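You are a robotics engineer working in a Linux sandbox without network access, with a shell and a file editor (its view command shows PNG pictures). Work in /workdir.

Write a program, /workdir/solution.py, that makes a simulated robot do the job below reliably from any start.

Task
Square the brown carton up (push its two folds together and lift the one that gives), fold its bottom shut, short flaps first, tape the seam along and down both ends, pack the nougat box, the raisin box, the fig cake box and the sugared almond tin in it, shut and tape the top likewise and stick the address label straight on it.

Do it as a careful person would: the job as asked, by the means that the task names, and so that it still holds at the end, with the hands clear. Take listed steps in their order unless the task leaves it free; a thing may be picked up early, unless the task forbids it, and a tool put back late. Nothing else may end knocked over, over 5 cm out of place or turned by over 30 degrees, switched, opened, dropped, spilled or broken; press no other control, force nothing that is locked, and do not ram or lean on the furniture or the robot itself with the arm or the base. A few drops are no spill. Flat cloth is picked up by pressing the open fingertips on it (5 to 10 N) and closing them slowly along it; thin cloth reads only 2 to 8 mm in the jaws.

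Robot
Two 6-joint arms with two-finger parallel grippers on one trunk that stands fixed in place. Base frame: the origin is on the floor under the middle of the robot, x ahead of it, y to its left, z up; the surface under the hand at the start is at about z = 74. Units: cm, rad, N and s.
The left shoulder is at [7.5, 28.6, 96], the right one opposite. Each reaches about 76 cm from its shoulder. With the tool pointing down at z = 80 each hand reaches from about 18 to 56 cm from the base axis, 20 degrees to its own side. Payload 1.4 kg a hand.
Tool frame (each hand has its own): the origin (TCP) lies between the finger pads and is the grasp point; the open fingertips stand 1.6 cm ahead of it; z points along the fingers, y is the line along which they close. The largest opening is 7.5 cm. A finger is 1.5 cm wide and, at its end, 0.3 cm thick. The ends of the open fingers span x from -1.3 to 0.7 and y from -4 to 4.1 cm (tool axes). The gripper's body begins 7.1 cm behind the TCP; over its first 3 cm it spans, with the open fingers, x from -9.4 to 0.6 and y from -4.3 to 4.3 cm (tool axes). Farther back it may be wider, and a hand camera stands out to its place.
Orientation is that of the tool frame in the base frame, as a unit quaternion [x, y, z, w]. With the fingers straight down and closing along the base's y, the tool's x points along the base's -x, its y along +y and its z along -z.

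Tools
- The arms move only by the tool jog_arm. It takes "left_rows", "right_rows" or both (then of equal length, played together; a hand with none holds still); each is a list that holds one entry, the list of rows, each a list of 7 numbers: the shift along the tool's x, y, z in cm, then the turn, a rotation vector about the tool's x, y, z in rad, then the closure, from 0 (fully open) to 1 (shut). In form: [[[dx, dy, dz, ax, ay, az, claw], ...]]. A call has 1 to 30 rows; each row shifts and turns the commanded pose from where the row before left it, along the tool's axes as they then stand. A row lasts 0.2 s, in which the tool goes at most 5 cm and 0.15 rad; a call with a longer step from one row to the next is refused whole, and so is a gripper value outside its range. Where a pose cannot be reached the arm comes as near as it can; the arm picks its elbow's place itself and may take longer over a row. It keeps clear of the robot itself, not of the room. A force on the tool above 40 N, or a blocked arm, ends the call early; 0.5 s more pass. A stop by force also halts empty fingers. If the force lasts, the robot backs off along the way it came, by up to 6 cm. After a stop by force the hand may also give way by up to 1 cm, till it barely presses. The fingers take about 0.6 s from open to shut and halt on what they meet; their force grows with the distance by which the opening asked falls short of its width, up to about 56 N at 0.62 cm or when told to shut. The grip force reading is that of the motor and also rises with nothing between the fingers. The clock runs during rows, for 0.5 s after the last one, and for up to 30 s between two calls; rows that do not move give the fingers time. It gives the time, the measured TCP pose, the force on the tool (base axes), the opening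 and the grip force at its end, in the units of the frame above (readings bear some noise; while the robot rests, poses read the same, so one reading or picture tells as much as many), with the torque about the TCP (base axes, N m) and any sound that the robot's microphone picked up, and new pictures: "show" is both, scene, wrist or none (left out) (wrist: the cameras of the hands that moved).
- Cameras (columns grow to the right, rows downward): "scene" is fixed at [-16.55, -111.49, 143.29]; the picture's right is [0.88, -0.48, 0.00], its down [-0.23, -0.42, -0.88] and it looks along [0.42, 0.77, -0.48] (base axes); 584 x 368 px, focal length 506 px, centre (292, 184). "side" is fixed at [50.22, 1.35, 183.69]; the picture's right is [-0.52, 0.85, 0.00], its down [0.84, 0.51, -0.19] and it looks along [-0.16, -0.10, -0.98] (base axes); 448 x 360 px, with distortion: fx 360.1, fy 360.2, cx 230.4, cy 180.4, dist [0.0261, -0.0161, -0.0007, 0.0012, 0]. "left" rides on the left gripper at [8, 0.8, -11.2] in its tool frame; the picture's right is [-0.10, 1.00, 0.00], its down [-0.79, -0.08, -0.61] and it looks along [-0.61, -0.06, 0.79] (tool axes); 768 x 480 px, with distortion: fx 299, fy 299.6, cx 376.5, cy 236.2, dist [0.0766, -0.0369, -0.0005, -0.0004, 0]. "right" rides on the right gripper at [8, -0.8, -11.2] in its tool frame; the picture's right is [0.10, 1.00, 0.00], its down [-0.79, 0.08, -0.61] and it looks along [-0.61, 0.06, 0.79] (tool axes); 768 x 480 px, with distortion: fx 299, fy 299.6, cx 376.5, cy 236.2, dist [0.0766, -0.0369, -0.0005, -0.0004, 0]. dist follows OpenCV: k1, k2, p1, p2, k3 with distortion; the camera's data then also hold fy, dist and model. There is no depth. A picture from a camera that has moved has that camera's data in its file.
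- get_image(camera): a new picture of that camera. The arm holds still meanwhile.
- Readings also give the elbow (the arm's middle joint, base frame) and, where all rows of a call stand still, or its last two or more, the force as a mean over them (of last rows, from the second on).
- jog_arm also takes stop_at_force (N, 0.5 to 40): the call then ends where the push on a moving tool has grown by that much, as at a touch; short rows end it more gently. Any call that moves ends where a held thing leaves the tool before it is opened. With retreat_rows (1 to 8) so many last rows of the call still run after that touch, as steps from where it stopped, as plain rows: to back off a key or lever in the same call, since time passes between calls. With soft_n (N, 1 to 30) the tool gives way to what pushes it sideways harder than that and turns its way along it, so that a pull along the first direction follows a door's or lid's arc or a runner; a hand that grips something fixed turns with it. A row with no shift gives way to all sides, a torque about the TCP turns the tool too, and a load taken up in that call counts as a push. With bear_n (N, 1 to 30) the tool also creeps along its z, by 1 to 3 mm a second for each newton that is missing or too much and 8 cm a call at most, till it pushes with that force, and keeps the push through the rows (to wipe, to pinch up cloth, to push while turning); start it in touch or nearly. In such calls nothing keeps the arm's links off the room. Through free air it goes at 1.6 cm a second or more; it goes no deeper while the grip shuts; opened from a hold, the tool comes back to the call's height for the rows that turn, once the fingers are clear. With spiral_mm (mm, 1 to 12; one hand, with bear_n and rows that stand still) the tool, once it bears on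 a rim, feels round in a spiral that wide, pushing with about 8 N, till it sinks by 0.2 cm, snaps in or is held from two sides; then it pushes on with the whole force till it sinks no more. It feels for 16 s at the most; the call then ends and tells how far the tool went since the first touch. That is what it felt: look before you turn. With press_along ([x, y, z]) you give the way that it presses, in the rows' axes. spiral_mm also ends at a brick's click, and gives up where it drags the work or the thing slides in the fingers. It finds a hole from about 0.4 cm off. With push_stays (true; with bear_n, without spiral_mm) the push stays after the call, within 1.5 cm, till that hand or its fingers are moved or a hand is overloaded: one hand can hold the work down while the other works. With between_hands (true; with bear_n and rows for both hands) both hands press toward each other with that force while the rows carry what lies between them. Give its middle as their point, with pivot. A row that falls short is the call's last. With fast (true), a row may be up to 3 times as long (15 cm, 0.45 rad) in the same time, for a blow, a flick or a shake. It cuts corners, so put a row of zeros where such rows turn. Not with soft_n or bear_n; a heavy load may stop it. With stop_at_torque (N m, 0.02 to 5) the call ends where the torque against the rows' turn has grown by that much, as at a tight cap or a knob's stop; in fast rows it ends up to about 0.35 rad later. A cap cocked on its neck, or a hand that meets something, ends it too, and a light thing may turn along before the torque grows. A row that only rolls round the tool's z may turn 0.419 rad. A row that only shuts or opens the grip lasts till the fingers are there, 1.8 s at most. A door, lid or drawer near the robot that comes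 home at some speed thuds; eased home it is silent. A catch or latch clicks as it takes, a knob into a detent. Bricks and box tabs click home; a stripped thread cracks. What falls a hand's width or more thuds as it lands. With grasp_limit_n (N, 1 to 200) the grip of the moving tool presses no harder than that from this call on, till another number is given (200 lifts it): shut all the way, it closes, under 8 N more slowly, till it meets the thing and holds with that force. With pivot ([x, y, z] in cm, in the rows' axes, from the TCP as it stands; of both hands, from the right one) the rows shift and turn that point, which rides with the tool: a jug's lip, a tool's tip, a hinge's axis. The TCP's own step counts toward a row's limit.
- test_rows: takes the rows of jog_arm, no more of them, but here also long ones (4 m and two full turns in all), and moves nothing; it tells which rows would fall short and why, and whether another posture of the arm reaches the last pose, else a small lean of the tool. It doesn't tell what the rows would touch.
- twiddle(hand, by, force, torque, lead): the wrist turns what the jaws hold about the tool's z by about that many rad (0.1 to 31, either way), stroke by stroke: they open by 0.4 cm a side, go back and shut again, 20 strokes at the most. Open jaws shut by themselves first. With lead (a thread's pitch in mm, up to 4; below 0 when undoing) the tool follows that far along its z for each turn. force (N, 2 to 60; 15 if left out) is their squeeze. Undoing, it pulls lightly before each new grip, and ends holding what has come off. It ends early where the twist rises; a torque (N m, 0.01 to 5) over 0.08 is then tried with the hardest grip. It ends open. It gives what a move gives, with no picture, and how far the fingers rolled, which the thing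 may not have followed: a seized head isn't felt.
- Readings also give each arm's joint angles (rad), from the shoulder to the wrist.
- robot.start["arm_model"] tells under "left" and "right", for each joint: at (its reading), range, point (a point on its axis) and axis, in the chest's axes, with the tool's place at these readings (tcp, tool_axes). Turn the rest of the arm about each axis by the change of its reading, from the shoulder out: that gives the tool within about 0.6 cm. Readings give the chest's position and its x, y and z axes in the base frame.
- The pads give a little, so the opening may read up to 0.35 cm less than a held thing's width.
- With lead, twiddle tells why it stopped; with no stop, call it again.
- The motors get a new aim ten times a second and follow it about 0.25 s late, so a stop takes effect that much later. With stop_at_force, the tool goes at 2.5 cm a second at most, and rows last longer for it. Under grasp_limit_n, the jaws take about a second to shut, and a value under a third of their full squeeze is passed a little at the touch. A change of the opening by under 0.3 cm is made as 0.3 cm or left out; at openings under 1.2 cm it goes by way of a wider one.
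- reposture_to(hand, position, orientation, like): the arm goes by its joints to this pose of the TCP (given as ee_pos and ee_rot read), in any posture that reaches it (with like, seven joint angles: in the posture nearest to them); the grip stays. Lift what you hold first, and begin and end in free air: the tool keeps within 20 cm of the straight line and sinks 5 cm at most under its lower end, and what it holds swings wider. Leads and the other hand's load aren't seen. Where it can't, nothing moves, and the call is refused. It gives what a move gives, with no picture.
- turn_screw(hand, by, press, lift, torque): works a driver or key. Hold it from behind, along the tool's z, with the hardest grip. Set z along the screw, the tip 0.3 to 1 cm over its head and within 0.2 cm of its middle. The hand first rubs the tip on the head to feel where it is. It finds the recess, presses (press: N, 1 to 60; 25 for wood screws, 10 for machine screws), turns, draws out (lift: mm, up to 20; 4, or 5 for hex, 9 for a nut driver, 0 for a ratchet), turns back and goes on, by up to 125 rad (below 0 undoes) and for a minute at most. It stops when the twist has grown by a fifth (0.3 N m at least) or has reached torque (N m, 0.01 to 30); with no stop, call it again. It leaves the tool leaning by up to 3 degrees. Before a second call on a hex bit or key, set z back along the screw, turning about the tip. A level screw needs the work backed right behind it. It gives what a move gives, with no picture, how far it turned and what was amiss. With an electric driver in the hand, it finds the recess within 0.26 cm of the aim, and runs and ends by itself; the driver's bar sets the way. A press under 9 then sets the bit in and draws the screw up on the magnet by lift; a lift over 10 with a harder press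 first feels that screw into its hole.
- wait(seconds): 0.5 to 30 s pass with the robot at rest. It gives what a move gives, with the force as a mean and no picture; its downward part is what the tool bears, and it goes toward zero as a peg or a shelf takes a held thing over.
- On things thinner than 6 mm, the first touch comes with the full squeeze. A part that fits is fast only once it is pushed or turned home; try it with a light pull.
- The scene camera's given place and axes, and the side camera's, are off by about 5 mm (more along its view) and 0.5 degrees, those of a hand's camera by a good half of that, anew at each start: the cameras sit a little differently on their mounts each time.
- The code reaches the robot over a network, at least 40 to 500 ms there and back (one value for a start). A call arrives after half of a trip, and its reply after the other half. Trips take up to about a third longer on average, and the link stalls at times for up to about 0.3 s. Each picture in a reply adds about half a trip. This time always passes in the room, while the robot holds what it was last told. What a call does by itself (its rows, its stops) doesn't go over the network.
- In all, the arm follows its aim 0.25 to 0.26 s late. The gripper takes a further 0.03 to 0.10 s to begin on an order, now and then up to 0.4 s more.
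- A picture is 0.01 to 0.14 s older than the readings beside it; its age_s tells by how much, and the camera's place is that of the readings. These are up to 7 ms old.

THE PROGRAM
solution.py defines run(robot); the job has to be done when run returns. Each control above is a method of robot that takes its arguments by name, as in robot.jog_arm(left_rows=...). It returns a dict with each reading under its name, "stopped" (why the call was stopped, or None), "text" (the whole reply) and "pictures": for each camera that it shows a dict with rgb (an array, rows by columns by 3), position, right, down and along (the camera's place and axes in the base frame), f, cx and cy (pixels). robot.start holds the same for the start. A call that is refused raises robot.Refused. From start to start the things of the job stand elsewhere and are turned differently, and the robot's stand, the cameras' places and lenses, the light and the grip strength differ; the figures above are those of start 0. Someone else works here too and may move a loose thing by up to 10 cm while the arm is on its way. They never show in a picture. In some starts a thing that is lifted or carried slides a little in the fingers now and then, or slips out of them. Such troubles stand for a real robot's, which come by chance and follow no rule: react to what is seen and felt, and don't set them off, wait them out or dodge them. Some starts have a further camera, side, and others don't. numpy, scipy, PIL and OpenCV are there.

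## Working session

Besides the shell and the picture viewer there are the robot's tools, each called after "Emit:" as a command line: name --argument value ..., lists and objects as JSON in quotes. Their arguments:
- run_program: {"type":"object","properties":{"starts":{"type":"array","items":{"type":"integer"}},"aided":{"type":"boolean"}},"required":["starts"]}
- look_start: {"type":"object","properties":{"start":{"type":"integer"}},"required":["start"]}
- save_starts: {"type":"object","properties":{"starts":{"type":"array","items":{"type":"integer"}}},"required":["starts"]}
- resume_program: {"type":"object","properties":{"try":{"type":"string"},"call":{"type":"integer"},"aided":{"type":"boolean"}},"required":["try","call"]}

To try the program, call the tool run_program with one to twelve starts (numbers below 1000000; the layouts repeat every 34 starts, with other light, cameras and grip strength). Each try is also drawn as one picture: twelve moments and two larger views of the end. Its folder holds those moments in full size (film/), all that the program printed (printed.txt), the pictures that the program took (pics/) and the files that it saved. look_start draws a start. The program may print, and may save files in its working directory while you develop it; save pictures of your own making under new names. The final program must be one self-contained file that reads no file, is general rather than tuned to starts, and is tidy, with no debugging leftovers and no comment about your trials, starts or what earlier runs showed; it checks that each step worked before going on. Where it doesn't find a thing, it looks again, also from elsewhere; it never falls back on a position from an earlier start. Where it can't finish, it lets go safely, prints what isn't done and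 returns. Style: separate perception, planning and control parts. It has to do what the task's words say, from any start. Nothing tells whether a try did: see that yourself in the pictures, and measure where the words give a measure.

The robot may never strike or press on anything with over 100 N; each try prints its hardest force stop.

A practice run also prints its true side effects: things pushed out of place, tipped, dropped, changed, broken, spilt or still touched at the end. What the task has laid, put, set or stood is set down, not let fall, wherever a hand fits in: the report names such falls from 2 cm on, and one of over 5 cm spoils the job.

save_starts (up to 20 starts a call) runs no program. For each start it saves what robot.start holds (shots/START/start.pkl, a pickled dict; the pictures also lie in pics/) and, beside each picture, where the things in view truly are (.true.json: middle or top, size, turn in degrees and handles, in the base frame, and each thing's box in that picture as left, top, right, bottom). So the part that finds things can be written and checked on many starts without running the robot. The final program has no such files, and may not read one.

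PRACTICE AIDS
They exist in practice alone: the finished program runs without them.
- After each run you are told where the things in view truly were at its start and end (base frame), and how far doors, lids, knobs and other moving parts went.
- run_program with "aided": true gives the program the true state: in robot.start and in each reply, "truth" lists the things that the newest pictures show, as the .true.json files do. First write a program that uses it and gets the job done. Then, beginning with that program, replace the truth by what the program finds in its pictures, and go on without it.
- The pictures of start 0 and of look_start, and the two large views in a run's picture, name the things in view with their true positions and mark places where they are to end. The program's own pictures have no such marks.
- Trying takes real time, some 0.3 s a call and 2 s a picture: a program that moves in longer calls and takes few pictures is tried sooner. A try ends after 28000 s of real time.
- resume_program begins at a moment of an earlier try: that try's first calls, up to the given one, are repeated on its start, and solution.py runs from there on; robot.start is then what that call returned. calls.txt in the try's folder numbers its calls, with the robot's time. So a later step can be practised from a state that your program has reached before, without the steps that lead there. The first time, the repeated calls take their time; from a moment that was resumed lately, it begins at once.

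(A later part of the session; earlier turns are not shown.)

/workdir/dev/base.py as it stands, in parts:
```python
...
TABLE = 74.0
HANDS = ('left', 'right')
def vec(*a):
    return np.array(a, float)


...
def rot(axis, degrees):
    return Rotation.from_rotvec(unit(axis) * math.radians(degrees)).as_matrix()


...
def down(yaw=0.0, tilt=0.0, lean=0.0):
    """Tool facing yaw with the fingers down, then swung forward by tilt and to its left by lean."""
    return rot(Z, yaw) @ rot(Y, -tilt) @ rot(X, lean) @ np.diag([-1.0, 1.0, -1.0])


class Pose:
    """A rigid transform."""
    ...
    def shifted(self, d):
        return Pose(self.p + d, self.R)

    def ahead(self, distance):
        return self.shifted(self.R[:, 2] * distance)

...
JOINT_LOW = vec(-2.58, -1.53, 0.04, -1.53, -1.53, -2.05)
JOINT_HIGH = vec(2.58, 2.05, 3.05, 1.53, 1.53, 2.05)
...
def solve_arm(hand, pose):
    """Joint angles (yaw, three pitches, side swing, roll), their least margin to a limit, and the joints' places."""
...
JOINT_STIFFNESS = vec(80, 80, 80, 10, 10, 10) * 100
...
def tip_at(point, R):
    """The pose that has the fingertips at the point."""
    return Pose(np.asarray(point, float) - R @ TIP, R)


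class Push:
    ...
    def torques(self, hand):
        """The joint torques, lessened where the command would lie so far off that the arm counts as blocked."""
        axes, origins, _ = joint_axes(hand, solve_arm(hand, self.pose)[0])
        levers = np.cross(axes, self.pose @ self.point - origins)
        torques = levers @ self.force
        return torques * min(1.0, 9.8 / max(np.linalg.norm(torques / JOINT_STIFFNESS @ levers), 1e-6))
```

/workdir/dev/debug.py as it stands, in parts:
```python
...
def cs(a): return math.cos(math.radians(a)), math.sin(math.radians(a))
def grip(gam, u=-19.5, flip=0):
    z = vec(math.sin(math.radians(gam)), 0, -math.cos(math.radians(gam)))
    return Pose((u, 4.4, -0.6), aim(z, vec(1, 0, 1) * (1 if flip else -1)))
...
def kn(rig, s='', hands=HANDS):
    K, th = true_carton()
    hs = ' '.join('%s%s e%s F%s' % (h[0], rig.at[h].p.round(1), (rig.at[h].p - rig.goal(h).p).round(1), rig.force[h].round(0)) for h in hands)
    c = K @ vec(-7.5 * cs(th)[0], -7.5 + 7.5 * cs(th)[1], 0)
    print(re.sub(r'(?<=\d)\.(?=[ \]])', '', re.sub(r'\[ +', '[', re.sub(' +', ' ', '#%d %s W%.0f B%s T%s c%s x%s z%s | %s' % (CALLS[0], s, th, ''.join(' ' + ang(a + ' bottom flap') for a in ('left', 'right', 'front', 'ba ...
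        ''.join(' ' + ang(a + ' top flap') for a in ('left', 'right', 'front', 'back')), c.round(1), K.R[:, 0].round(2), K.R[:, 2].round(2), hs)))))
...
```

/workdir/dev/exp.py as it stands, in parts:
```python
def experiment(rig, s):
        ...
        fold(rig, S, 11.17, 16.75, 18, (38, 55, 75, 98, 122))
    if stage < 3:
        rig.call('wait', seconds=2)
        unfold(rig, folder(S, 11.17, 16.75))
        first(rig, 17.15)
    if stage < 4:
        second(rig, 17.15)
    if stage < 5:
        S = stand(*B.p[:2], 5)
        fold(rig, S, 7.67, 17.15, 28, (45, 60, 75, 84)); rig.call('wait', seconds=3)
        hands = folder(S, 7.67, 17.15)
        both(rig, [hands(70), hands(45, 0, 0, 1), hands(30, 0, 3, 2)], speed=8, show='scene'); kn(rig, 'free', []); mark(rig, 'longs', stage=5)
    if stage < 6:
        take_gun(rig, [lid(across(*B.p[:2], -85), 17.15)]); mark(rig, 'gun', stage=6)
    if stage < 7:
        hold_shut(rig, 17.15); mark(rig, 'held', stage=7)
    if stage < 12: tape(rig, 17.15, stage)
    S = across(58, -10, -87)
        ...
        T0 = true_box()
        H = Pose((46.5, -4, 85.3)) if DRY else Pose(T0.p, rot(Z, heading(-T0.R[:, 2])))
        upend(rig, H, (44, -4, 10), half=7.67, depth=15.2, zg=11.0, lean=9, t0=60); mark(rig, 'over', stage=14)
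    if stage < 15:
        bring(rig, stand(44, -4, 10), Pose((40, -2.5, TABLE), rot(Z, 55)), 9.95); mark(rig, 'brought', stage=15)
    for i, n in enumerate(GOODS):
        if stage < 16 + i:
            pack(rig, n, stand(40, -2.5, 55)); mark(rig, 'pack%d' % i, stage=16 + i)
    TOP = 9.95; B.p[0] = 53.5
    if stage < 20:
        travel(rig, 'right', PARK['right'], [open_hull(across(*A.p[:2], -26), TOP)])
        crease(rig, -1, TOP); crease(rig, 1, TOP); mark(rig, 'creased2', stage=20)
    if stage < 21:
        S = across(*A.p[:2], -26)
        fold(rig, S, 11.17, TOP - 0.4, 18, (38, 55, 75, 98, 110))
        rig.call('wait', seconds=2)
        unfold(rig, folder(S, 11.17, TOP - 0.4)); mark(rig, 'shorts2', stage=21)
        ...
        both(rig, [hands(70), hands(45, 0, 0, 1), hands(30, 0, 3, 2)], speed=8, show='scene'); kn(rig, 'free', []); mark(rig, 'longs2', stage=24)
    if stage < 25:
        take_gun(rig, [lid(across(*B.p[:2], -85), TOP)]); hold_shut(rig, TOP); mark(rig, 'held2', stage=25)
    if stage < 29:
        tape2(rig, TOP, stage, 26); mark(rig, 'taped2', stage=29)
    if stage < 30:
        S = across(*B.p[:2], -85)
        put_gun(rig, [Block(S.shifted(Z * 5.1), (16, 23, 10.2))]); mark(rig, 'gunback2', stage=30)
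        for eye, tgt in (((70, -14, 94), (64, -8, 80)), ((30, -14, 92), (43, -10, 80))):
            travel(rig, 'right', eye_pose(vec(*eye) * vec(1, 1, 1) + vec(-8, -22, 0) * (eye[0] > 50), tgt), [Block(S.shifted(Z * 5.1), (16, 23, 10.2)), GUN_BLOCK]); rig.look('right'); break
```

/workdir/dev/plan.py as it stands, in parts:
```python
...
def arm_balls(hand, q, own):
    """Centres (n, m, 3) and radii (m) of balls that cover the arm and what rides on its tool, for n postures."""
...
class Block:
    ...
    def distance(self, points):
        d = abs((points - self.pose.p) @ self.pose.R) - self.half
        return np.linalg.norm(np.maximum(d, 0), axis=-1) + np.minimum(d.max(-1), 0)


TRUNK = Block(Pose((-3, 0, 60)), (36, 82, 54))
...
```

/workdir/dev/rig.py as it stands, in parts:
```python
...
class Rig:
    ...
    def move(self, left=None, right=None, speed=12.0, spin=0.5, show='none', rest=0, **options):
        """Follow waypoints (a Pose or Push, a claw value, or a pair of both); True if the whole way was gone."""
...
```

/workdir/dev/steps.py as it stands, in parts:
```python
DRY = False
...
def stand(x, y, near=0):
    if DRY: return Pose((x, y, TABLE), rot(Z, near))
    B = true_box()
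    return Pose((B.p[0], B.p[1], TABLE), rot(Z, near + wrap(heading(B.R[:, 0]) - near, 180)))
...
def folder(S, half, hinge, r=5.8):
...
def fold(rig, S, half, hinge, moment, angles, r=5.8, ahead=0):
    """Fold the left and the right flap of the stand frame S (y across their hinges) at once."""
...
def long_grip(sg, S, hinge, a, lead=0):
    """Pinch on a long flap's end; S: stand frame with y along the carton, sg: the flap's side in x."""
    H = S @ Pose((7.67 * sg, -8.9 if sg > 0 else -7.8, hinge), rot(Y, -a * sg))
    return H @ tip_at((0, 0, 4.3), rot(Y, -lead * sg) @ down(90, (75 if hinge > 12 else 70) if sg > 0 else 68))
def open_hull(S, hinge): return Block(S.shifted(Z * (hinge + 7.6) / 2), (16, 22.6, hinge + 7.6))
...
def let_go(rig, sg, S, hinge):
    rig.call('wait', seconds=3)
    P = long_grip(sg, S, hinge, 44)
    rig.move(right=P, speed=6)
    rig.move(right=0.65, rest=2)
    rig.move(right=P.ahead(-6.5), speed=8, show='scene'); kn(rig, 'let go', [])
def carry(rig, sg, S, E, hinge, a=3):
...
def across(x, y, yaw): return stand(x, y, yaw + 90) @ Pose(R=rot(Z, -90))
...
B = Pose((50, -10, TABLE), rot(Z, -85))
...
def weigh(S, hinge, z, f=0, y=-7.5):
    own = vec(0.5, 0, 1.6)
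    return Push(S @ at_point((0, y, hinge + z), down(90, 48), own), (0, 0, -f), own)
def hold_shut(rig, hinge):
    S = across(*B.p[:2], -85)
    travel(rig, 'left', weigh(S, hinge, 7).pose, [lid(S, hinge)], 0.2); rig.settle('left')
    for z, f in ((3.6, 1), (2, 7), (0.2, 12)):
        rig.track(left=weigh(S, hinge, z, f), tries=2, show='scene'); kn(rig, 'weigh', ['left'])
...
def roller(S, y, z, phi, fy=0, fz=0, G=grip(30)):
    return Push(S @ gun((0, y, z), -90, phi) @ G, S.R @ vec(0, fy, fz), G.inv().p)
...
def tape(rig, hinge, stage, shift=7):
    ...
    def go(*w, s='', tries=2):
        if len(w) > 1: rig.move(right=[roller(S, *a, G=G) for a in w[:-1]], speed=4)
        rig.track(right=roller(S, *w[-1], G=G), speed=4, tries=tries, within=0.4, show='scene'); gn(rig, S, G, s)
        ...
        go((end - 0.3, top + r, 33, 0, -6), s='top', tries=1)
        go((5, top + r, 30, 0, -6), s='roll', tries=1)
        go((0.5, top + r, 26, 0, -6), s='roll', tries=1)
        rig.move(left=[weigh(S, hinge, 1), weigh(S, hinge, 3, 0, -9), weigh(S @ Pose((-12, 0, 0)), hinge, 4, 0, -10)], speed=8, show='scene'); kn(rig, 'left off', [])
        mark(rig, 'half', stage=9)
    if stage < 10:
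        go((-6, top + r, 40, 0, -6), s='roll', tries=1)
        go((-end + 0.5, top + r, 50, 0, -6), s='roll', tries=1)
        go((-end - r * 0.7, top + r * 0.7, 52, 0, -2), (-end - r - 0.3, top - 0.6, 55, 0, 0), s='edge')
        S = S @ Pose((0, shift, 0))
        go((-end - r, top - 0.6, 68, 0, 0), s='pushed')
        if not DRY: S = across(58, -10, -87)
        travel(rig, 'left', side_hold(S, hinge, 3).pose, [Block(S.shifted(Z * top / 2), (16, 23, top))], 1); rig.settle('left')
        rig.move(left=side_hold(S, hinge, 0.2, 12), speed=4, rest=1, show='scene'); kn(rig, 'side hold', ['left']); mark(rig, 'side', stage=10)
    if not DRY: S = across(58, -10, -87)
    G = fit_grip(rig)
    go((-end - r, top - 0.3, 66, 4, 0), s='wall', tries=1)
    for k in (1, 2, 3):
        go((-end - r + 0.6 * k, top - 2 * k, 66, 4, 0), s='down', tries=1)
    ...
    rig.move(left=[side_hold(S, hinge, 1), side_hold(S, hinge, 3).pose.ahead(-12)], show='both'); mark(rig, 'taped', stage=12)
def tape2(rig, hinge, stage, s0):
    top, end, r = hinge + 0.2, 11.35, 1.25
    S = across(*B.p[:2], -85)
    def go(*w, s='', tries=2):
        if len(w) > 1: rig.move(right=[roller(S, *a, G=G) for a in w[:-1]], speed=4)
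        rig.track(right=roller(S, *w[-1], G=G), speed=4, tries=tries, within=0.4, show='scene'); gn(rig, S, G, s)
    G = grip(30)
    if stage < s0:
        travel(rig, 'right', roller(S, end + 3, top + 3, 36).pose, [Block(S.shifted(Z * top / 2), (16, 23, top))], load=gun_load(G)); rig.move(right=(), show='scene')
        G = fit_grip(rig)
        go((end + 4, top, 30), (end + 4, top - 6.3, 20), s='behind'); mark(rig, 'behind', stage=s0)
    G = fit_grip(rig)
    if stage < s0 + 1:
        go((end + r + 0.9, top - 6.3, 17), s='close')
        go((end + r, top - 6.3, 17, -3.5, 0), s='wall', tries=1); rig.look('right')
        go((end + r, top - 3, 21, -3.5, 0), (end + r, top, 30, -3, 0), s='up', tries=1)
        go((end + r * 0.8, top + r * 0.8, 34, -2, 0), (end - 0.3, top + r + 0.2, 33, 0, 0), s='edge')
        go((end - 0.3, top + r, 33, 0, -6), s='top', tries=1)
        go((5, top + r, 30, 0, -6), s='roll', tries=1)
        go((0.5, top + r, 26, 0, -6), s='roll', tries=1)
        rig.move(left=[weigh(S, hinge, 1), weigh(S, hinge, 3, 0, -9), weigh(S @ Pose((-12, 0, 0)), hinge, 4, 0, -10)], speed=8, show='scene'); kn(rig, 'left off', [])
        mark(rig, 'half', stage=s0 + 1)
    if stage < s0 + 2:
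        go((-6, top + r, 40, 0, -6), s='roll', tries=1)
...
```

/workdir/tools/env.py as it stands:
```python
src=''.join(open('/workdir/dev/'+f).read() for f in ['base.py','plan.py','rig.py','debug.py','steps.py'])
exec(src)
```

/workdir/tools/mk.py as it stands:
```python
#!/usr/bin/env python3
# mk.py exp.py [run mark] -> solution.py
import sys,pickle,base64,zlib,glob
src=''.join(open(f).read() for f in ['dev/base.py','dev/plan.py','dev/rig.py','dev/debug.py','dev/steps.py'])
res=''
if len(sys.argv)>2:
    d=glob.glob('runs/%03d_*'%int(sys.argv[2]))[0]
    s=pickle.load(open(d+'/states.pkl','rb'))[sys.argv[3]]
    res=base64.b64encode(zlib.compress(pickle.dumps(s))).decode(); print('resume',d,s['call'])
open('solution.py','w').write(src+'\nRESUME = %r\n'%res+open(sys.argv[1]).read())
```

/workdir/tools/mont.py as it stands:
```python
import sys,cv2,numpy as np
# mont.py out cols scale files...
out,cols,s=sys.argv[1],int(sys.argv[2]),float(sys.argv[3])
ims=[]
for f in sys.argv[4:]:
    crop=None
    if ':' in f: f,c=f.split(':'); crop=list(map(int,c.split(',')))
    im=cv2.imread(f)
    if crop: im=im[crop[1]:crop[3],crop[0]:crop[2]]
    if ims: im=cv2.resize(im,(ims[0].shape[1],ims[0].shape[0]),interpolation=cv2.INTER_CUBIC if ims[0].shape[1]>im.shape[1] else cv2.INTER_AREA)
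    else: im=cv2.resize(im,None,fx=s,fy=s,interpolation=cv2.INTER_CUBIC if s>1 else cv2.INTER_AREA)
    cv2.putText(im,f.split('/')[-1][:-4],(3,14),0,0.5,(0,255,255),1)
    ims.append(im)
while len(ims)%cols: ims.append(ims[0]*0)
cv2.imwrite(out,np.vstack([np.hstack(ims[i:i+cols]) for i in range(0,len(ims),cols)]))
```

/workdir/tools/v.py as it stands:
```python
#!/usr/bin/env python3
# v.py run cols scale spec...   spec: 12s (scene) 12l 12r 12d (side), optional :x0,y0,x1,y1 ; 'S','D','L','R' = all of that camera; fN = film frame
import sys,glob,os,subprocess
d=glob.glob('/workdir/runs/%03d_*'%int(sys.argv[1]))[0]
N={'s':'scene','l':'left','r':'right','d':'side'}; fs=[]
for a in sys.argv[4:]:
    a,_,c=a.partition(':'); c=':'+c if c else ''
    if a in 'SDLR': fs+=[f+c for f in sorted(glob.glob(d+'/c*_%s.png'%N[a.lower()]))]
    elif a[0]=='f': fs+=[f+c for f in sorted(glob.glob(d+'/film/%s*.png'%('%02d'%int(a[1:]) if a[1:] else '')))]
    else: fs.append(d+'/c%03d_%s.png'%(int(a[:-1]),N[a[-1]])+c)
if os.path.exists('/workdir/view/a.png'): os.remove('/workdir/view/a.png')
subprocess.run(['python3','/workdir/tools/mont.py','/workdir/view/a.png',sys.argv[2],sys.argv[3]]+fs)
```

```bash
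cd /workdir; grep -h "wall\|close\|behind" runs/07[468]*/printed.txt | cut -c1-110; cat > tools/tapesearch3.py <<'E'
exec(open('/workdir/tools/env.py').read())
def mg(hand,P):
    if isinstance(P,Push):
        q=solve_arm(hand,P.pose)[0]+P.torques(hand)/JOINT_STIFFNESS; m=min(solve_arm(hand,P.pose)[1],(q-JOINT_LOW).min(),(JOINT_HIGH-q).min())
    else: q,m,_=solve_arm(hand,P)
    c,r=arm_balls(hand,q,np.array([[-4.4,0,-10,7.]]))
    return min(m,(TRUNK.distance(c[0])-r).min()/10+0.1)
def lg(S,hinge,a,tilt,lead=0):
    H=S@Pose((7.67,-8.9,hinge),rot(Y,-a)); return H@tip_at((0,0,4.3),rot(Y,-lead)@down(90,tilt))
end,r=11.35,1.25
import sys
gam,u=float(sys.argv[1]),float(sys.argv[2])
G=grip(gam,u)
for hinge in (17.15,9.95):
    top=hinge+0.2
    for yaw in (-110,-100,-90,-80,-70):
      line=[]
      for y in (-5,-11,-17):
        xs=np.arange(36,68,1); M=[]
        for x in xs:
            S=Pose((x,y,TABLE),rot(Z,yaw))
            f=min(mg('right',roller(S,*a,G=G).pose) for a in ((end+2.5,top-5.5,21),(end+r,top-5.5,20),(end+r,top,30),(0.5,top+r,26)))
            n=min(mg('right',roller(S,*a,G=G).pose) for a in ((-end+.5,top+r,45),(-end-r,top-.3,52),(-end-r,top-5,52),(-end-r,top-5,36),(-end-3,top-5,35)))
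            pinch=max(min(mg('right',p) for p in (lg(S,hinge,3,t),lg(S,hinge,40,t,2),lg(S,hinge,70,t,2),lg(S,hinge,44,t).ahead(-4))) for t in (68,75))
            H=folder(S@Pose(R=rot(Z,90)),7.67,hinge)
            push=min(mg(h,w[h]) for w in (H(22,0,3,1),H(84,5)) for h in HANDS)
            hold=min(mg('left',weigh(S,hinge,z,ff)) for z,ff in ((6,0),(0,12)))
            M.append((pinch,push,hold,f,n))
        M=np.array(M)>0.05
        line.append('y%d '%y+' '.join(k+('%d-%d'%(xs[m].min(),xs[m].max()) if m.any() else '-----') for k,m in zip('PuHFN',M.T)))
      print(hinge,yaw,' | '.join(line))
E
python3 tools/tapesearch3.py 30 -18
```

```text
   roller [-0.1 13.2 16.6] phi 34 w [1.   0.   0.01] #205 wall W88 B 90 90 90 90 T 0~ -0 1 1~ c[50.8 -10.4 86.
  read [-0.  14.  13.8] true [-0.  14.4 14.1] phi 35  #196 behind W88 B 90 90 89 90 T 0~ -0 1 1~ c[50.9 -10.4 
== mark behind call 196
  read [ 0.  14.1 14.4] true [-0.1 14.  14.4] phi 31  #198 close W88 B 90 90 89 90 T 0~ -0 1 1~ c[50.9 -10.4 8
  read [-0.3 13.2 14.1] true [-0.3 13.4 14.1] phi 30  #199 wall W88 B 90 90 90 90 T 0~ -0 1 1~ c[50.4 -10.3 86
  read [  0.6 -11.9  17.4] true [  0.3 -12.   17.3] phi 69  #217 wall W88 B 90 90 90 90 T 0~ -0 -1 1~ c[56.5 -
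  read [  0.3 -12.6  16.6] true [  0.3 -12.6  16.6] phi 65  #217 wall W88 B 90 90 90 90 T 0~ -0 -1 1~ c[56.5 -
17.15 -110 y-5 P57-67 u36-53 H36-67 F----- N----- | y-11 P48-67 u36-52 H36-62 F----- N----- | y-17 P43-67 u36-50 H36-55 F----- N-----
17.15 -100 y-5 P43-67 u36-58 H36-65 F----- N----- | y-11 P40-67 u36-57 H36-59 F46-52 N----- | y-17 P38-67 u36-54 H36-50 F36-51 N43-67
17.15 -90 y-5 P36-67 u36-62 H36-62 F40-48 N53-67 | y-11 P36-67 u36-60 H36-54 F36-48 N40-67 | y-17 P36-67 u36-56 H36-37 F36-46 N40-67
17.15 -80 y-5 P36-67 u36-58 H36-57 F36-44 N36-67 | y-11 P36-67 u36-57 H36-44 F36-43 N37-67 | y-17 P36-67 u----- H----- F36-41 N49-67
17.15 -70 y-5 P36-67 u36-52 H39-48 F36-39 N36-67 | y-11 P40-67 u----- H----- F36-38 N50-59 | y-17 P49-67 u----- H----- F----- N-----
9.95 -110 y-5 P57-67 u36-56 H36-67 F----- N----- | y-11 P46-67 u36-55 H36-66 F----- N----- | y-17 P42-67 u36-53 H36-60 F----- N-----
9.95 -100 y-5 P43-67 u36-61 H36-67 F----- N----- | y-11 P42-67 u36-60 H36-64 F46-55 N----- | y-17 P42-67 u36-56 H36-56 F36-53 N54-67
9.95 -90 y-5 P43-67 u36-65 H36-66 F40-51 N53-67 | y-11 P43-67 u36-62 H36-59 F36-50 N51-67 | y-17 P46-67 u36-58 H36-49 F36-49 N47-67
9.95 -80 y-5 P44-67 u36-61 H36-62 F36-46 N47-67 | y-11 P54-67 u36-60 H36-53 F36-46 N42-67 | y-17 P60-67 u----- H----- F36-44 N41-67
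9.95 -70 y-5 P54-67 u36-56 H36-55 F36-42 N38-67 | y-11 P60-67 u----- H----- F36-41 N38-67 | y-17 P63-67 u----- H----- F36-37 N-----
```

```bash
cd /workdir; python3 - <<'E'
s=open('dev/steps.py').read()
s=s.replace("(75 if hinge > 12 else 70)","(75 if hinge > 12 else 68)")
s=s.replace("(end + 4, top, 30), (end + 4, top - 6.3, 20)","(end + 3, top + 1, 30), (end + 3, top - 5.7, 21)").replace("(end + r + 0.9, top - 6.3, 17)","(end + r + 0.9, top - 5.7, 19)").replace("(end + r, top - 6.3, 17, -3.5, 0)","(end + r, top - 5.7, 19, -3.5, 0)").replace("(end + r, top - 3, 21, -3.5, 0)","(end + r, top - 3, 22, -3.5, 0)")
s=s.replace("""(-end - r - 0.3, top - 0.6, 55, 0, 0), s='edge')
        S = across(*B.p[:2], -85)
""","""(-end - r - 0.3, top - 0.6, 52, 0, 0), s='edge')
        S = S @ Pose((0, 5, 0))
        go((-end - r, top - 0.8, 55, 3, 0), s='pushed')
        if not DRY: S = across(*B.p[:2], -85)
""")
s=s.replace("def tape2(rig, hinge, stage, s0):\n    top, end, r = hinge + 0.2, 11.35, 1.25\n    S = across(*B.p[:2], -85)","def tape2(rig, hinge, stage, s0):\n    top, end, r = hinge + 0.2, 11.35, 1.25\n    S = across(*B.p[:2], -90)")
s=s.replace("def hold_shut(rig, hinge):\n    S = across(*B.p[:2], -85)","def hold_shut(rig, hinge):\n    S = across(*B.p[:2], -90)")
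open('dev/steps.py','w').write(s)
s=open('dev/debug.py').read()
s=s.replace("def grip(gam, u=-19.5, flip=0)","def grip(gam, u=-18.3, flip=0)")
open('dev/debug.py','w').write(s)
s=open('dev/exp.py').read()
s=s.replace("B.p[0] = 53.5","B.p[:2] = 47, -12; B.R = rot(Z, -90)").replace("""        S = stand(*B.p[:2], 5)
        fold(rig, S, 7.67, TOP""","""        S = stand(*B.p[:2], 0)
        fold(rig, S, 7.67, TOP""")
s=s[:s.index("        for eye, tgt in")]
open('dev/exp.py','w').write(s)
E
python3 tools/mk.py dev/exp.py 89 first2; python3 tools/dry.py | grep -o -e 'DRY.*' -e 'travel.*' -e 'dry.*' -e '.*Error.*' -e 'no route' | grep -v '_gun:'
```

```text
resume runs/089_start42 447
dry time 164 s, calls 513
```

Emit:
resume_program --try "089_start42" --call 447 --aided true

```text
start 42: the program ran to its end; ended at 1096 s after 16 calls; force stops 0; side effects: none; picture: runs/090_start42/film.png
truly, at the start (base frame, cm): brown carton middle [44.7, -4.5, 74.2], turned -90.0 degrees; nougat box middle [39.6, 37.1, 75.2], turned -98.0 degrees; brown carton inside top [40.5, -4.5, 81.8], turned -90.0 degrees; raisin box middle [32.9, 23.4, 75.8], turned 22.0 degrees; fig cake box middle [29.1, 12.1, 75.5], turned 95.0 degrees; sugared almond tin middle [50.3, 34.2, 76.9], turned -42.0 degrees; address label middle [55.2, 23.0, 81.5], turned -90.0 degrees; brown carton front bottom flap middle [36.1, -4.5, 74.2], turned to 0.0 degrees (shut 90.0, open 0.0); brown carton left bottom flap middle [36.5, -1.0, 74.8], turned to 0.0 degrees (shut 90.0, open 0.0); brown carton back bottom flap middle [36.1, -19.5, 75.1], turned to 0.0 degrees (shut 90.0, open 0.0); brown carton left wall middle [44.7, -1.0, 74.8], turned to 2.0 degrees (shut 90.0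, open 0.0); brown carton right bottom flap middle [36.5, -23.0, 74.4], turned to -0.0 degrees (shut 90.0, open 0.0); brown carton back wall middle [44.7, -19.5, 75.1], turned to 178.0 degrees (shut 90.0, open 0.0); brown carton right wall middle [44.7, -23.0, 74.4], turned to 2.0 degrees (shut 90.0, open 0.0); label feeder middle [57.8, 23.0, 77.7], turned -90.0 degrees; brown carton left top flap middle [52.9, -1.0, 74.8], turned to 0.0 degrees (shut 90.0, open 0.0)
truly, at the end (base frame, cm): brown carton middle [46.8, -4.0, 79.0], turned 2.0 degrees; nougat box middle [45.4, -15.9, 75.9], turned 1.0 degrees; raisin box middle [53.5, -9.0, 76.5], turned -179.0 degrees; fig cake box middle [44.6, -9.7, 76.1], turned 0.0 degrees; sugared almond tin middle [55.0, -14.1, 77.6], turned 47.0 degrees; address label middle [55.2, 23.0, 81.5], turned -90.0 degrees; brown carton left top flap middle [39.8, -11.9, 83.7], turned to 86.2 degrees (shut 90.0, open 0.0); brown carton left wall middle [36.0, -12.1, 79.0], turned to 89.4 degrees (shut 90.0, open 0.0); brown carton back top flap middle [47.4, -17.0, 86.8], turned to 38.9 degrees (shut 90.0, open 0.0); brown carton left bottom flap middle [39.8, -11.9, 74.6], turned to 89.7 degrees (shut 90.0, open 0.0); brown carton front top flap middle [46.9, -6.3, 86.9], turned to 36.4 degrees (shut 90.0, open 0.0); brown carton back wall middle [47.5, -19.3, 79.0], turned to 90.6 degrees (shut 90.0, open 0.0); brown carton back bottom flap middle [47.4, -15.5, 74.2], turned to 89.9 degrees (shut 90.0, open 0.0); brown carton front bottom flap middle [46.9, -7.8, 74.2], turned to 89.9 degrees (shut 90.0, open 0.0); brown carton right top flap middle [54.5, -11.4, 83.7], turned to 86.5 degrees (shut 90.0, open 0.0); brown carton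 right bottom flap middle [54.5, -11.4, 74.6], turned to 89.7 degrees (shut 90.0, open 0.0)
truly, parts that move: brown carton front bottom flap turns from 90 (shut) to 0 (open) degrees: 0 at the start, 0 to 90 on the way, 89.9 at the end; brown carton left bottom flap turns from 90 (shut) to 0 (open) degrees: 0 at the start, 0 to 89.7 on the way, 89.7 at the end; brown carton back bottom flap turns from 90 (shut) to 0 (open) degrees: 0 at the start, 0 to 90 on the way, 89.9 at the end; brown carton left wall turns from 90 (shut) to 0 (open) degrees: 2 at the start, 2 to 89.4 on the way, 89.4 at the end; brown carton right bottom flap turns from 90 (shut) to 0 (open) degrees: -0 at the start, -0 to 89.7 on the way, 89.7 at the end; brown carton back wall turns from 90 (shut) to 0 (open) degrees: 178 at the start, 90.6 to 178 on the way, 90.6 at the end; brown carton right wall turns from 90 (shut) to 0 (open) degrees: 2 at the start, 2 to 88.3 on the way, 88.3 at the end; brown carton left top flap turns from 90 (shut) to 0 (open) degrees: 0 at the start, -1 to 121.2 on the way, 86.2 at the end
#452 pinch 0.26 W88 B 90 90~ 90 90 T 88 84 38 1 c[43.8 -4.3 79 ] x[-0.46 -0.89 0 ] z[0 0 1] | r[45.6 -16.7 88.6] e[-0 0.1 -0.1] F[-0 -1 1]
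#455 carried W88 B 90 90 90 90 T 88 84 38 2 c[46.8 -11.5 79 ] x[-1 -0.06 -0 ] z[0 -0 1] | r[36.7 -19.4 88.7] e[0.2 0.1 0.1] F[-0 3 1]
#456 bend25 0.26 W89 B 90 90 90 90 T 86 85 36 25 c[47.1 -11.8 79 ] x[-1 -0.05 -0 ] z[-0 0 1] | r[36.6 -17.9 87.9] e[0 -0.2 -0.3] F[-3 -0 1]
#457 bend50 0.26 W89 B 90 90~ 90 90 T 87 88 36 51 c[47.2 -11.8 79 ] x[-1 -0.05 0 ] z[0 0 1] | r[36.5 -16.6 86.5] e[-0.1 -0.5 -0.4] F[-3 -1 0]
#458 bend70 0.26 W89 B 90 90~ 90 90 T 88 89 36 71 c[47.5 -11.6 79.2] x[-1 -0.05 -0 ] z[-0 0.03 1 ] | r[36.6 -15.6 85.6] e[0.1 -0.4 0 ] F[-2 -1 -0]
!! #462 right row 5 (row 5: the arm would meet the robot's body; short by 1.2 cm and 0.0 rad)
#463 abort W89 B 90 90 90 90 T 86 86 36 39 c[47.1 -11.7 79 ] x[-1 -0.04 -0 ] z[-0 -0 1] | l[29.8 21.9 104 ] e[-0.2 -0.1 -0 ] F[0 1 1] r[31.4 -15.4 88.9] e[-5.1 1.1 1.6] F[-0 -0 -1]
```

```bash
cd /workdir; cat tools/fitbody.py | head -30; python3 - <<'E'
exec(open('/workdir/tools/env.py').read())
L=pickle.load(open('runs/090_start42/log.pkl','rb'))
r=[r for r in L if r['call']==462][0]; print(r['text'][:400]); print(len(r['args']['right_rows'][0]))
P=Pose(r['right_ee_pos'],Rotation.from_quat(r['right_ee_rot']).as_matrix())
q,m,pts=solve_arm('right',P); print(q,m,pts,r['right_joint angles'], P@vec(-4.4,0,-10), P@vec(8.4,0,-12))
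c,rr=arm_balls('right',q,np.array([[-4.4,0,-10,7.]])); print(TRUNK.distance(c)-rr)
E
```

```text
import sys; sys.path.insert(0,'/workdir/tools')
from common import *
D=pickle.load(open(rundir(18)+'/probe.pkl','rb'))['out']
S=[]
for p,R,t in D:
    if 'every row' in t or 'another posture' in t: y=0
    elif 'body' in t: y=1
    else: continue
    P=Pose(p,R); q,m,J=solve_arm('left',P)
    S.append((y,P,J,q))
print(len(S),sum(s[0] for s in S))
def pts(P,J): 
    out=np.cross(Z,np.cross(J[3]-J[0],Z)); out=unit(out); dn=unit(J[3]-J[2]); fw=np.cross(np.cross(Z,out),dn)*-1
    return np.array([J[2],J[3],J[3]+fw*6.5,P@vec(-4.4,0,-10),P@vec(8.4,0.8,-12),(J[1]+J[2])/2,P@vec(0,0,-3)])
A=np.array([pts(s[1],s[2]) for s in S]); y=np.array([s[0] for s in S])
def d(par):
    x0,z0,y0=par[:3]; r=par[3:]
    q=np.stack([A[...,0]-x0,abs(A[...,1])-y0,A[...,2]-z0],-1)
    return (np.linalg.norm(np.maximum(q,0),axis=-1)+np.minimum(q.max(-1),0)-r)
def loss(par): return np.logaddexp(0,(2*y-1)*d(par).min(1)*2).sum()+0.05*((par[3:]-4)**2).sum()
r=optimize.minimize(loss,[17,87,42]+[4]*7,method='Powell'); print(r.x,r.fun)
m=d(r.x).min(1); print('wrong',((m<0)!=(y==1)).sum(),np.sort(m[(m<0)!=(y==1)])); print(np.bincount(d(r.x).argmin(1)[y==1]))
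for i in np.where((abs(m)>1.2)&((m<0)!=(y==1)))[0]: print(y[i],m[i].round(1),A[i,1],A[i,4],S[i][3])
time: 1095.2
left_ee_pos: [29.78, 21.91, 103.98]
left_ee_rot: [0.128, 0.983, -0.015, 0.128]
left_contact_force: [0.1, 0.8, 1.3]
left_torque: [-0.02, 0.0, -0.01]
left_finger_gap: 0.0
left_gripper_force: 43.3
left_joint angles: [0.33, -0.122, 0.0, 1.688, 1.318, 1.592, 0.07]
left_elbow: [4.89, 30.4, 122.19]
right_ee_pos: [31.4, -15.37, 88.9]
right_ee_rot: [-0.213, 0.768, -0.312, 0.517]
right_contact_
5
[ 1.08  0.11  2.62 -0.24 -1.22 -0.07] 0.30744258913172207 [[  6.94 -28.24  96.  ]
 [  8.31 -25.67 122.24]
 [ 15.51 -12.18 102.18]
 [ 17.63  -8.2   96.31]] [1.08, 0.112, 0.0, 2.616, -0.237, 2.794, 0.077] [23.78 -9.92 94.52] [ 17.13 -17.72  86.59]
[[ 4.55  5.47  9.37  9.99 17.6  23.41 30.24]]
```

```bash
cd /workdir; sed -i 's/np.array(\[\[-4.4,0,-10,7.\]\])/np.array([[-4.4,0,-10,7.],[8.4,0,-12,2.6]])/' tools/dry.py; python3 - <<'E'
s=open('dev/steps.py').read()
s=s.replace("rig.move(right=P.ahead(-6.5), speed=8, show='scene'); kn(rig, 'let go', [])","rig.move(right=[P.ahead(-3.6), P.ahead(-4.6).shifted(Z * 1.5)], speed=8, show='scene'); kn(rig, 'let go', [])")
open('dev/steps.py','w').write(s)
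E
python3 tools/mk.py dev/exp.py 89 first2; python3 tools/dry.py | grep -o -e 'DRY.*' -e 'travel.*' -e 'dry.*' -e '.*Error.*' -e 'no route' | grep -v '_gun:'
```

```text
resume runs/089_start42 447
dry time 159 s, calls 512
```

Emit:
resume_program --try "089_start42" --call 447 --aided true

```text
start 42: the program ran to its end; ended at 1236 s after 78 calls; force stops 0; side effects: pc carton front top is still touched; pc gun is still touched; picture: runs/091_start42/film.png
truly, at the start (base frame, cm): brown carton middle [44.7, -4.5, 74.2], turned -90.0 degrees; nougat box middle [39.6, 37.1, 75.2], turned -98.0 degrees; brown carton inside top [40.5, -4.5, 81.8], turned -90.0 degrees; raisin box middle [32.9, 23.4, 75.8], turned 22.0 degrees; fig cake box middle [29.1, 12.1, 75.5], turned 95.0 degrees; sugared almond tin middle [50.3, 34.2, 76.9], turned -42.0 degrees; address label middle [55.2, 23.0, 81.5], turned -90.0 degrees; brown carton front bottom flap middle [36.1, -4.5, 74.2], turned to 0.0 degrees (shut 90.0, open 0.0); brown carton left bottom flap middle [36.5, -1.0, 74.8], turned to 0.0 degrees (shut 90.0, open 0.0); brown carton back bottom flap middle [36.1, -19.5, 75.1], turned to 0.0 degrees (shut 90.0, open 0.0); brown carton left wall middle [44.7, -1.0, 74.8], turned to 2.0 degrees (shut 90.0, open 0.0); brown carton right bottom flap middle [36.5, -23.0, 74.4], turned to -0.0 degrees (shut 90.0, open 0.0); brown carton back wall middle [44.7, -19.5, 75.1], turned to 178.0 degrees (shut 90.0, open 0.0); brown carton right wall middle [44.7, -23.0, 74.4], turned to 2.0 degrees (shut 90.0, open 0.0); label feeder middle [57.8, 23.0, 77.7], turned -90.0 degrees; brown carton left top flap middle [52.9, -1.0, 74.8], turned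 to 0.0 degrees (shut 90.0, open 0.0)
truly, at the end (base frame, cm): brown carton middle [47.3, -3.2, 79.0], turned -2.0 degrees; nougat box middle [45.1, -15.0, 75.9], turned -4.0 degrees; brown carton inside top [47.0, -10.9, 74.8], turned -2.0 degrees; address label middle [55.2, 23.0, 81.5], turned -90.0 degrees; brown carton front top flap middle [47.2, -6.6, 85.5], turned to 63.1 degrees (shut 90.0, open 0.0); red tape gun middle [29.0, -11.5, 98.3], turned -7.0 degrees; brown carton left top flap middle [39.7, -10.6, 83.5], turned to 88.6 degrees (shut 90.0, open 0.0); brown carton left wall middle [35.9, -10.5, 79.0], turned to 89.4 degrees (shut 90.0, open 0.0); brown carton back top flap middle [47.0, -14.9, 84.8], turned to 74.8 degrees (shut 90.0, open 0.0); brown carton left bottom flap middle [39.7, -10.6, 74.5], turned to 89.7 degrees (shut 90.0, open 0.0); brown carton right top flap middle [54.5, -11.2, 83.5], turned to 88.9 degrees (shut 90.0, open 0.0); brown carton back bottom flap middle [47.0, -14.8, 74.2], turned to 90.0 degrees (shut 90.0, open 0.0); brown carton back wall middle [46.9, -18.6, 79.0], turned to 90.6 degrees (shut 90.0, open 0.0); brown carton right wall middle [58.3, -11.4, 79.0], turned to 89.4 degrees (shut 90.0, open 0.0); label feeder middle [57.8, 23.0, 77.7], turned -90.0 degrees; leaflet middle [81.6, -13.0, 87.3], turned -90.0 degrees
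truly, parts that move: brown carton front bottom flap turns from 90 (shut) to 0 (open) degrees: 0 at the start, 0 to 90 on the way, 90 at the end; brown carton left bottom flap turns from 90 (shut) to 0 (open) degrees: 0 at the start, 0 to 89.7 on the way, 89.7 at the end; brown carton back bottom flap turns from 90 (shut) to 0 (open) degrees: 0 at the start, 0 to 90 on the way, 90 at the end; brown carton left wall turns from 90 (shut) to 0 (open) degrees: 2 at the start, 2 to 89.4 on the way, 89.4 at the end; brown carton right bottom flap turns from 90 (shut) to 0 (open) degrees: -0 at the start, -0 to -0 on the way, -0 at the end; brown carton back wall turns from 90 (shut) to 0 (open) degrees: 178 at the start, 90.6 to 178 on the way, 90.6 at the end; brown carton right wall turns from 90 (shut) to 0 (open) degrees: 2 at the start, 2 to 89.4 on the way, 89.4 at the end; brown carton left top flap turns from 90 (shut) to 0 (open) degrees: 0 at the start, 0 to 90 on the way, 88.6 at the end
0.03 -0 ] z[-0 0 1] | r[58.8 -10.6 98.2] e[0 0.1 -0.4] F[2 0 -6]
  read [-0.1 11.9  4.8] true [ 0.  12.3  4.7] phi 18 rip #502 wall W89 B 90 90~ 90~ 90 T 90 90 80 90 c[47.1 -11.8 79 ] x[-1 -0.03 -0 ] z[-0 0 1] | r[57.7 -10.7 98.9] e[-0.1 -0 0.4] F[2 1 -6]
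  read [-0.2 12.1  9.8] true [ 0.  12.4  9.6] phi 29  #505 up W89 B 90 90~ 90~ 90 T 90 90 80 90 c[47.1 -11.8 79 ] x[-1 -0.03 -0 ] z[-0 0 1] | r[54.1 -10.8 103.4] e[0 0 -0.2] F[5 0 -4]
  read [ 0.  11.3 12. ] true [ 0.3 11.5 11.7] phi 34  #508 edge W89 B 90 90~ 90~ 90 T 90 90 80 90 c[47.1 -11.8 79 ] x[-1 -0.03 -0 ] z[-0 0 1] | r[51.5 -11 105 ] e[0 -0 0.3] F[3 -0 -3]
  read [ 1.1 11.4 10.6] true [ 1.  11.6 10.5] phi 34  #509 top W89 B 90 90~ 90~ 90 T 90 90 80 90 c[47.1 -11.8 79 ] x[-1 -0.03 -0 ] z[-0 0 1] | r[51.8 -11.3 103.5] e[0.3 -0.3 -0.9] F[3 0 0]
  read [ 2.2  6.5 11.2] true [ 2.5  6.8 11.2] phi 34  #510 roll W89 B 90 90~ 90~ 90~ T 90 90 84 90 c[47 -11.8 79 ] x[-1 -0.03 0 ] z[0 0 1] | r[47.2 -11.6 104.2] e[0.8 -0.5 -0.6] F[3 -1 1]
  read [ 1.7  0.5 11.2] true [ 2.3  0.8 11.3] phi 27 snap #511 roll W89 B 90 90~ 90~ 90~ T 90 90 84 90 c[47 -11.8 79 ] x[-1 -0.03 0 ] z[0 0 1] | r[43.2 -11.6 104.8] e[-0.1 -0.3 -0.4] F[3 -3 2]
#512 left off W89 B 90 90~ 90~ 90~ T 90 90 84 90 c[47 -11.8 79 ] x[-1 -0.03 0 ] z[0 0 1] | 
== mark half call 512
  read [ 1.6 -5.3 11.4] true [ 2.2 -4.9 11.5] phi 42  #513 roll W89 B 90 90~ 90~ 90~ T 90 90 81 88 c[47 -11.8 79 ] x[-1 -0.03 0 ] z[0 0 1] | r[32.8 -11.8 103.4] e[0.7 -0.2 -0.1] F[3 -1 0]
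  read [  1.5 -10.5  11.5] true [  1.9 -10.1  11.3] phi 52  #514 roll W89 B 90 90~ 90~ 90~ T 90 90 82 89 c[47 -11.8 79 ] x[-1 -0.03 0 ] z[0 0 1] | r[24.7 -12.1 101.7] e[0.3 -0.1 0 ] F[2 -2 2]
  read [  0.1 -10.9  12.4] true [  0.8 -10.7  12.1] phi 61  #517 edge W89 B 90 90~ 90~ 90 T 89 89 75 81 c[47 -11.1 79 ] x[-1 0.02 0 ] z[0 0 1] | r[21.5 -11.9 100.3] e[-0.2 0.2 0.9] F[-2 -3 2]
  read [ 0.4 -9.3 13.2] true [ 0.8 -9.3 12.5] phi 68  #519 pushed W89 B 90 90~ 90~ 90 T 89 89 72 77 c[47.1 -10.9 79 ] x[-1 0.04 0 ] z[0 0 1] | r[26.5 -12 99.1] e[0.4 -0 0.6] F[-0 -0 -1]
#523 side hold W89 B 90 90~ 90~ 90 T 89 89 72 77 c[47.1 -10.9 79 ] x[-1 0.04 0 ] z[0 0 1] | l[40.7 -3.5 86.1] e[-1 0.8 0.5] F[-6 5 20]
== mark side call 523
!! #524 right row 8 (row 8: joint 3 at its end (1 is at the shoulder); short by 0.7 cm and 0.017 rad)
#525 abort W89 B 90 90~ 90~ 90 T 89 89 63 75 c[47.1 -10.9 79 ] x[-1 0.04 0 ] z[0 0 1] | l[40.7 -3.5 86.1] e[-1 0.8 0.5] F[-6 6 21] r[23 -9.7 100.3] e[-3.2 2.2 1.8] F[1 -1 -3]
```

```bash
cd /workdir; sed -n '12,26p' runs/091_start42/printed.txt | cut -c1-230; grep -h "read" runs/076*/printed.txt | cut -c1-90; python3 tools/v.py 91 3 1.0 496s:150,60,500,330 502s:150,60,500,330 509s:150,60,500,330 511s:150,60,500,330 514s:150,60,500,330 503r:150,0,650,400
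```

```text
#478 fold84 W89 B 90 90~ 90 90~ T 90 90 90 90 c[47.1 -11.7 79 ] x[-1 -0.03 -0 ] z[-0 -0 1] | l[44.6 -9.2 87 ] e[0.1 -0.1 0.8] F[-3 10 17] r[44.8 -13.9 86.7] e[0.1 0.7 0.6] F[-1 -2 10]
== mark folded7 call 478
#480 free W89 B 90 90~ 90 90~ T 88 88 52 52 c[47.1 -11.7 79 ] x[-1 -0.03 -0 ] z[-0 -0 1] | 
== mark longs2 call 480
#486 grip 2.21 W89 B 90 90~ 90 90~ T 88 88 52 52 c[47.1 -11.7 79 ] x[-1 -0.03 -0 ] z[-0 -0 1] | r[41.4 -45.5 76.4] e[0 -0.2 -0.1] F[-1 1 3]
#491 weigh W89 B 90 90~ 90~ 90 T 88 88 56 65 c[47.1 -11.8 79 ] x[-1 -0.03 0 ] z[0 0 1] | l[38.7 -12.3 88.9] e[0 -0.2 -0.1] F[0 -1 1]
#493 weigh W89 B 90 90~ 90~ 90 T 89 90 71 86 c[47.1 -11.8 79 ] x[-1 -0.03 0 ] z[0 0 1] | l[38.4 -11.4 86.8] e[-0.3 0.7 -0.6] F[-1 2 6]
#495 weigh W89 B 90 90~ 90~ 90 T 90 90 79 90 c[47.1 -11.8 79 ] x[-1 -0.03 0 ] z[-0 0 1] | l[38.9 -11.8 86.1] e[0.2 0.3 0.5] F[-1 2 13]
== mark held2 call 495
  read [-0.  13.8  4.3] true [ 0.2 14.   4.5] phi 20  #499 behind W89 B 90 90~ 90~ 90 T 90 90 80 90 c[47.1 -11.8 79 ] x[-1 -0.03 -0 ] z[-0 0 1] | r[58.8 -10.6 98.5] e[-0.3 0 -0.1] F[-3 1 -3]
== mark behind call 499
  read [-0.  13.1  4. ] true [-0.1 13.1  3.8] phi 18  #501 close W89 B 90 90~ 90~ 90 T 90 90 80 90 c[47.1 -11.8 79 ] x[-1 -0.03 -0 ] z[-0 0 1] | r[58.8 -10.6 98.2] e[0 0.1 -0.4] F[2 0 -6]
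  read [-0.1 11.9  4.8] true [ 0.  12.3  4.7] phi 18 rip #502 wall W89 B 90 90~ 90~ 90 T 90 90 80 90 c[47.1 -11.8 79 ] x[-1 -0.03 -0 ] z[-0 0 1] | r[57.7 -10.7 98.9] e[-0.1 -0 0.4] F[2 1 -6]
  read [-0.2 12.1  9.8] true [ 0.  12.4  9.6] phi 29  #505 up W89 B 90 90~ 90~ 90 T 90 90 80 90 c[47.1 -11.8 79 ] x[-1 -0.03 -0 ] z[-0 0 1] | r[54.1 -10.8 103.4] e[0 0 -0.2] F[5 0 -4]
  read [ 0.  11.3 12. ] true [ 0.3 11.5 11.7] phi 34  #508 edge W89 B 90 90~ 90~ 90 T 90 90 80 90 c[47.1 -11.8 79 ] x[-1 -0.03 -0 ] z[-0 0 1] | r[51.5 -11 105 ] e[0 -0 0.3] F[3 -0 -3]
  read [-0.  14.  13.8] true [-0.  14.4 14.1] phi 35  #196 behind W88 B 90 90 89 90 T 0~ -
  read [ 0.  14.1 14.4] true [-0.1 14.  14.4] phi 31  #198 close W88 B 90 90 89 90 T 0~ -0
  read [-0.3 13.2 14.1] true [-0.3 13.4 14.1] phi 30  #199 wall W88 B 90 90 90 90 T 0~ -0 
  read [-0.1 12.2 16.8] true [-0.1 12.6 16.8] phi 32 rip #201 up W88 B 90 90 90 90 T 0~ -0
  read [ 0.2 10.9 18.9] true [ 0.3 11.  18.8] phi 33  #203 edge W88 B 90 90 90 90 T 0~ -0 
  read [ 0.2 10.6 18.5] true [ 0.3 10.8 18.8] phi 33 rip #204 top W88 B 90 90 90 90 T 0~ -
  read [ 0.2  5.1 18.5] true [-0.   5.3 18.8] phi 31 rip #205 roll W88 B 90 90 90 90 T 0~ 
  read [ 0.3  0.4 18.3] true [ 0.4  0.9 18.7] phi 27 rip #206 roll W88 B 90 90 90 90 T 0~ 
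  read [ 0.2 -6.5 18.7] true [ 0.3 -6.3 18.9] phi 40 rip, rip #208 roll W88 B 90 90 90 90 
  read [  0.1 -10.8  19. ] true [  0.2 -10.5  19.1] phi 52 rip #209 roll W88 B 90 90 90 90
  read [  0.  -13.3  16.3] true [  0.2 -13.3  15.9] phi 55  #211 edge W88 B 90 90 90 90 T 
  read [ -0.1 -13.1  16. ] true [ -0.4 -13.1  15.6] phi 67  #212 pushed W88 B 90 90 90 90 
  read [  0.6 -11.9  17.4] true [  0.3 -12.   17.3] phi 69  #217 wall W88 B 90 90 90 90 T 
  read [  0.8 -11.9  12.8] true [  0.9 -11.9  12.8] phi 70  #218 down W88 B 90 90 90 90 T 
  read [  0.6 -11.9  12.9] true [  0.8 -11.8  13. ] phi 61  #219 tilt W88 B 90 90 90 90 T 
  read [  0.5 -11.9  12.4] true [  0.7 -11.8  12.6] phi 50  #220 tilt W88 B 90 90 90 90 T 
  read [  0.4 -12.1  12.5] true [  0.4 -11.9  12.9] phi 41 snap #221 tilt W88 B 90 90 90 9
  read [ -0.1 -17.1  11.7] true [  0.2 -16.7  12.1] phi 38  #222 off W88 B 90 90 90 90 T 0[ WARN:0@0.007] global loadsave.cpp:275 findDecoder imread_('/workdir/runs/091_start42/c496_scene.png'): can't open/read file: check file path/integrity
Traceback (most recent call last):
  File "/workdir/tools/mont.py", line 9, in <module>
    if crop: im=im[crop[1]:crop[3],crop[0]:crop[2]]
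                ~~^^^^^^^^^^^^^^^^^^^^^^^^^^^^^^^^^
TypeError: 'NoneType' object is not subscriptable
```

View /workdir/view/a.png

```text
The path /workdir/view/a.png does not exist. Please provide a valid path.
```

```bash
cd /workdir; python3 tools/v.py 91 3 1.5 495s:150,60,500,330 502s:150,60,500,330 509s:150,60,500,330 511s:150,60,500,330 514s:150,60,500,330 503r:200,50,550,320
```

```text
(no output)
```

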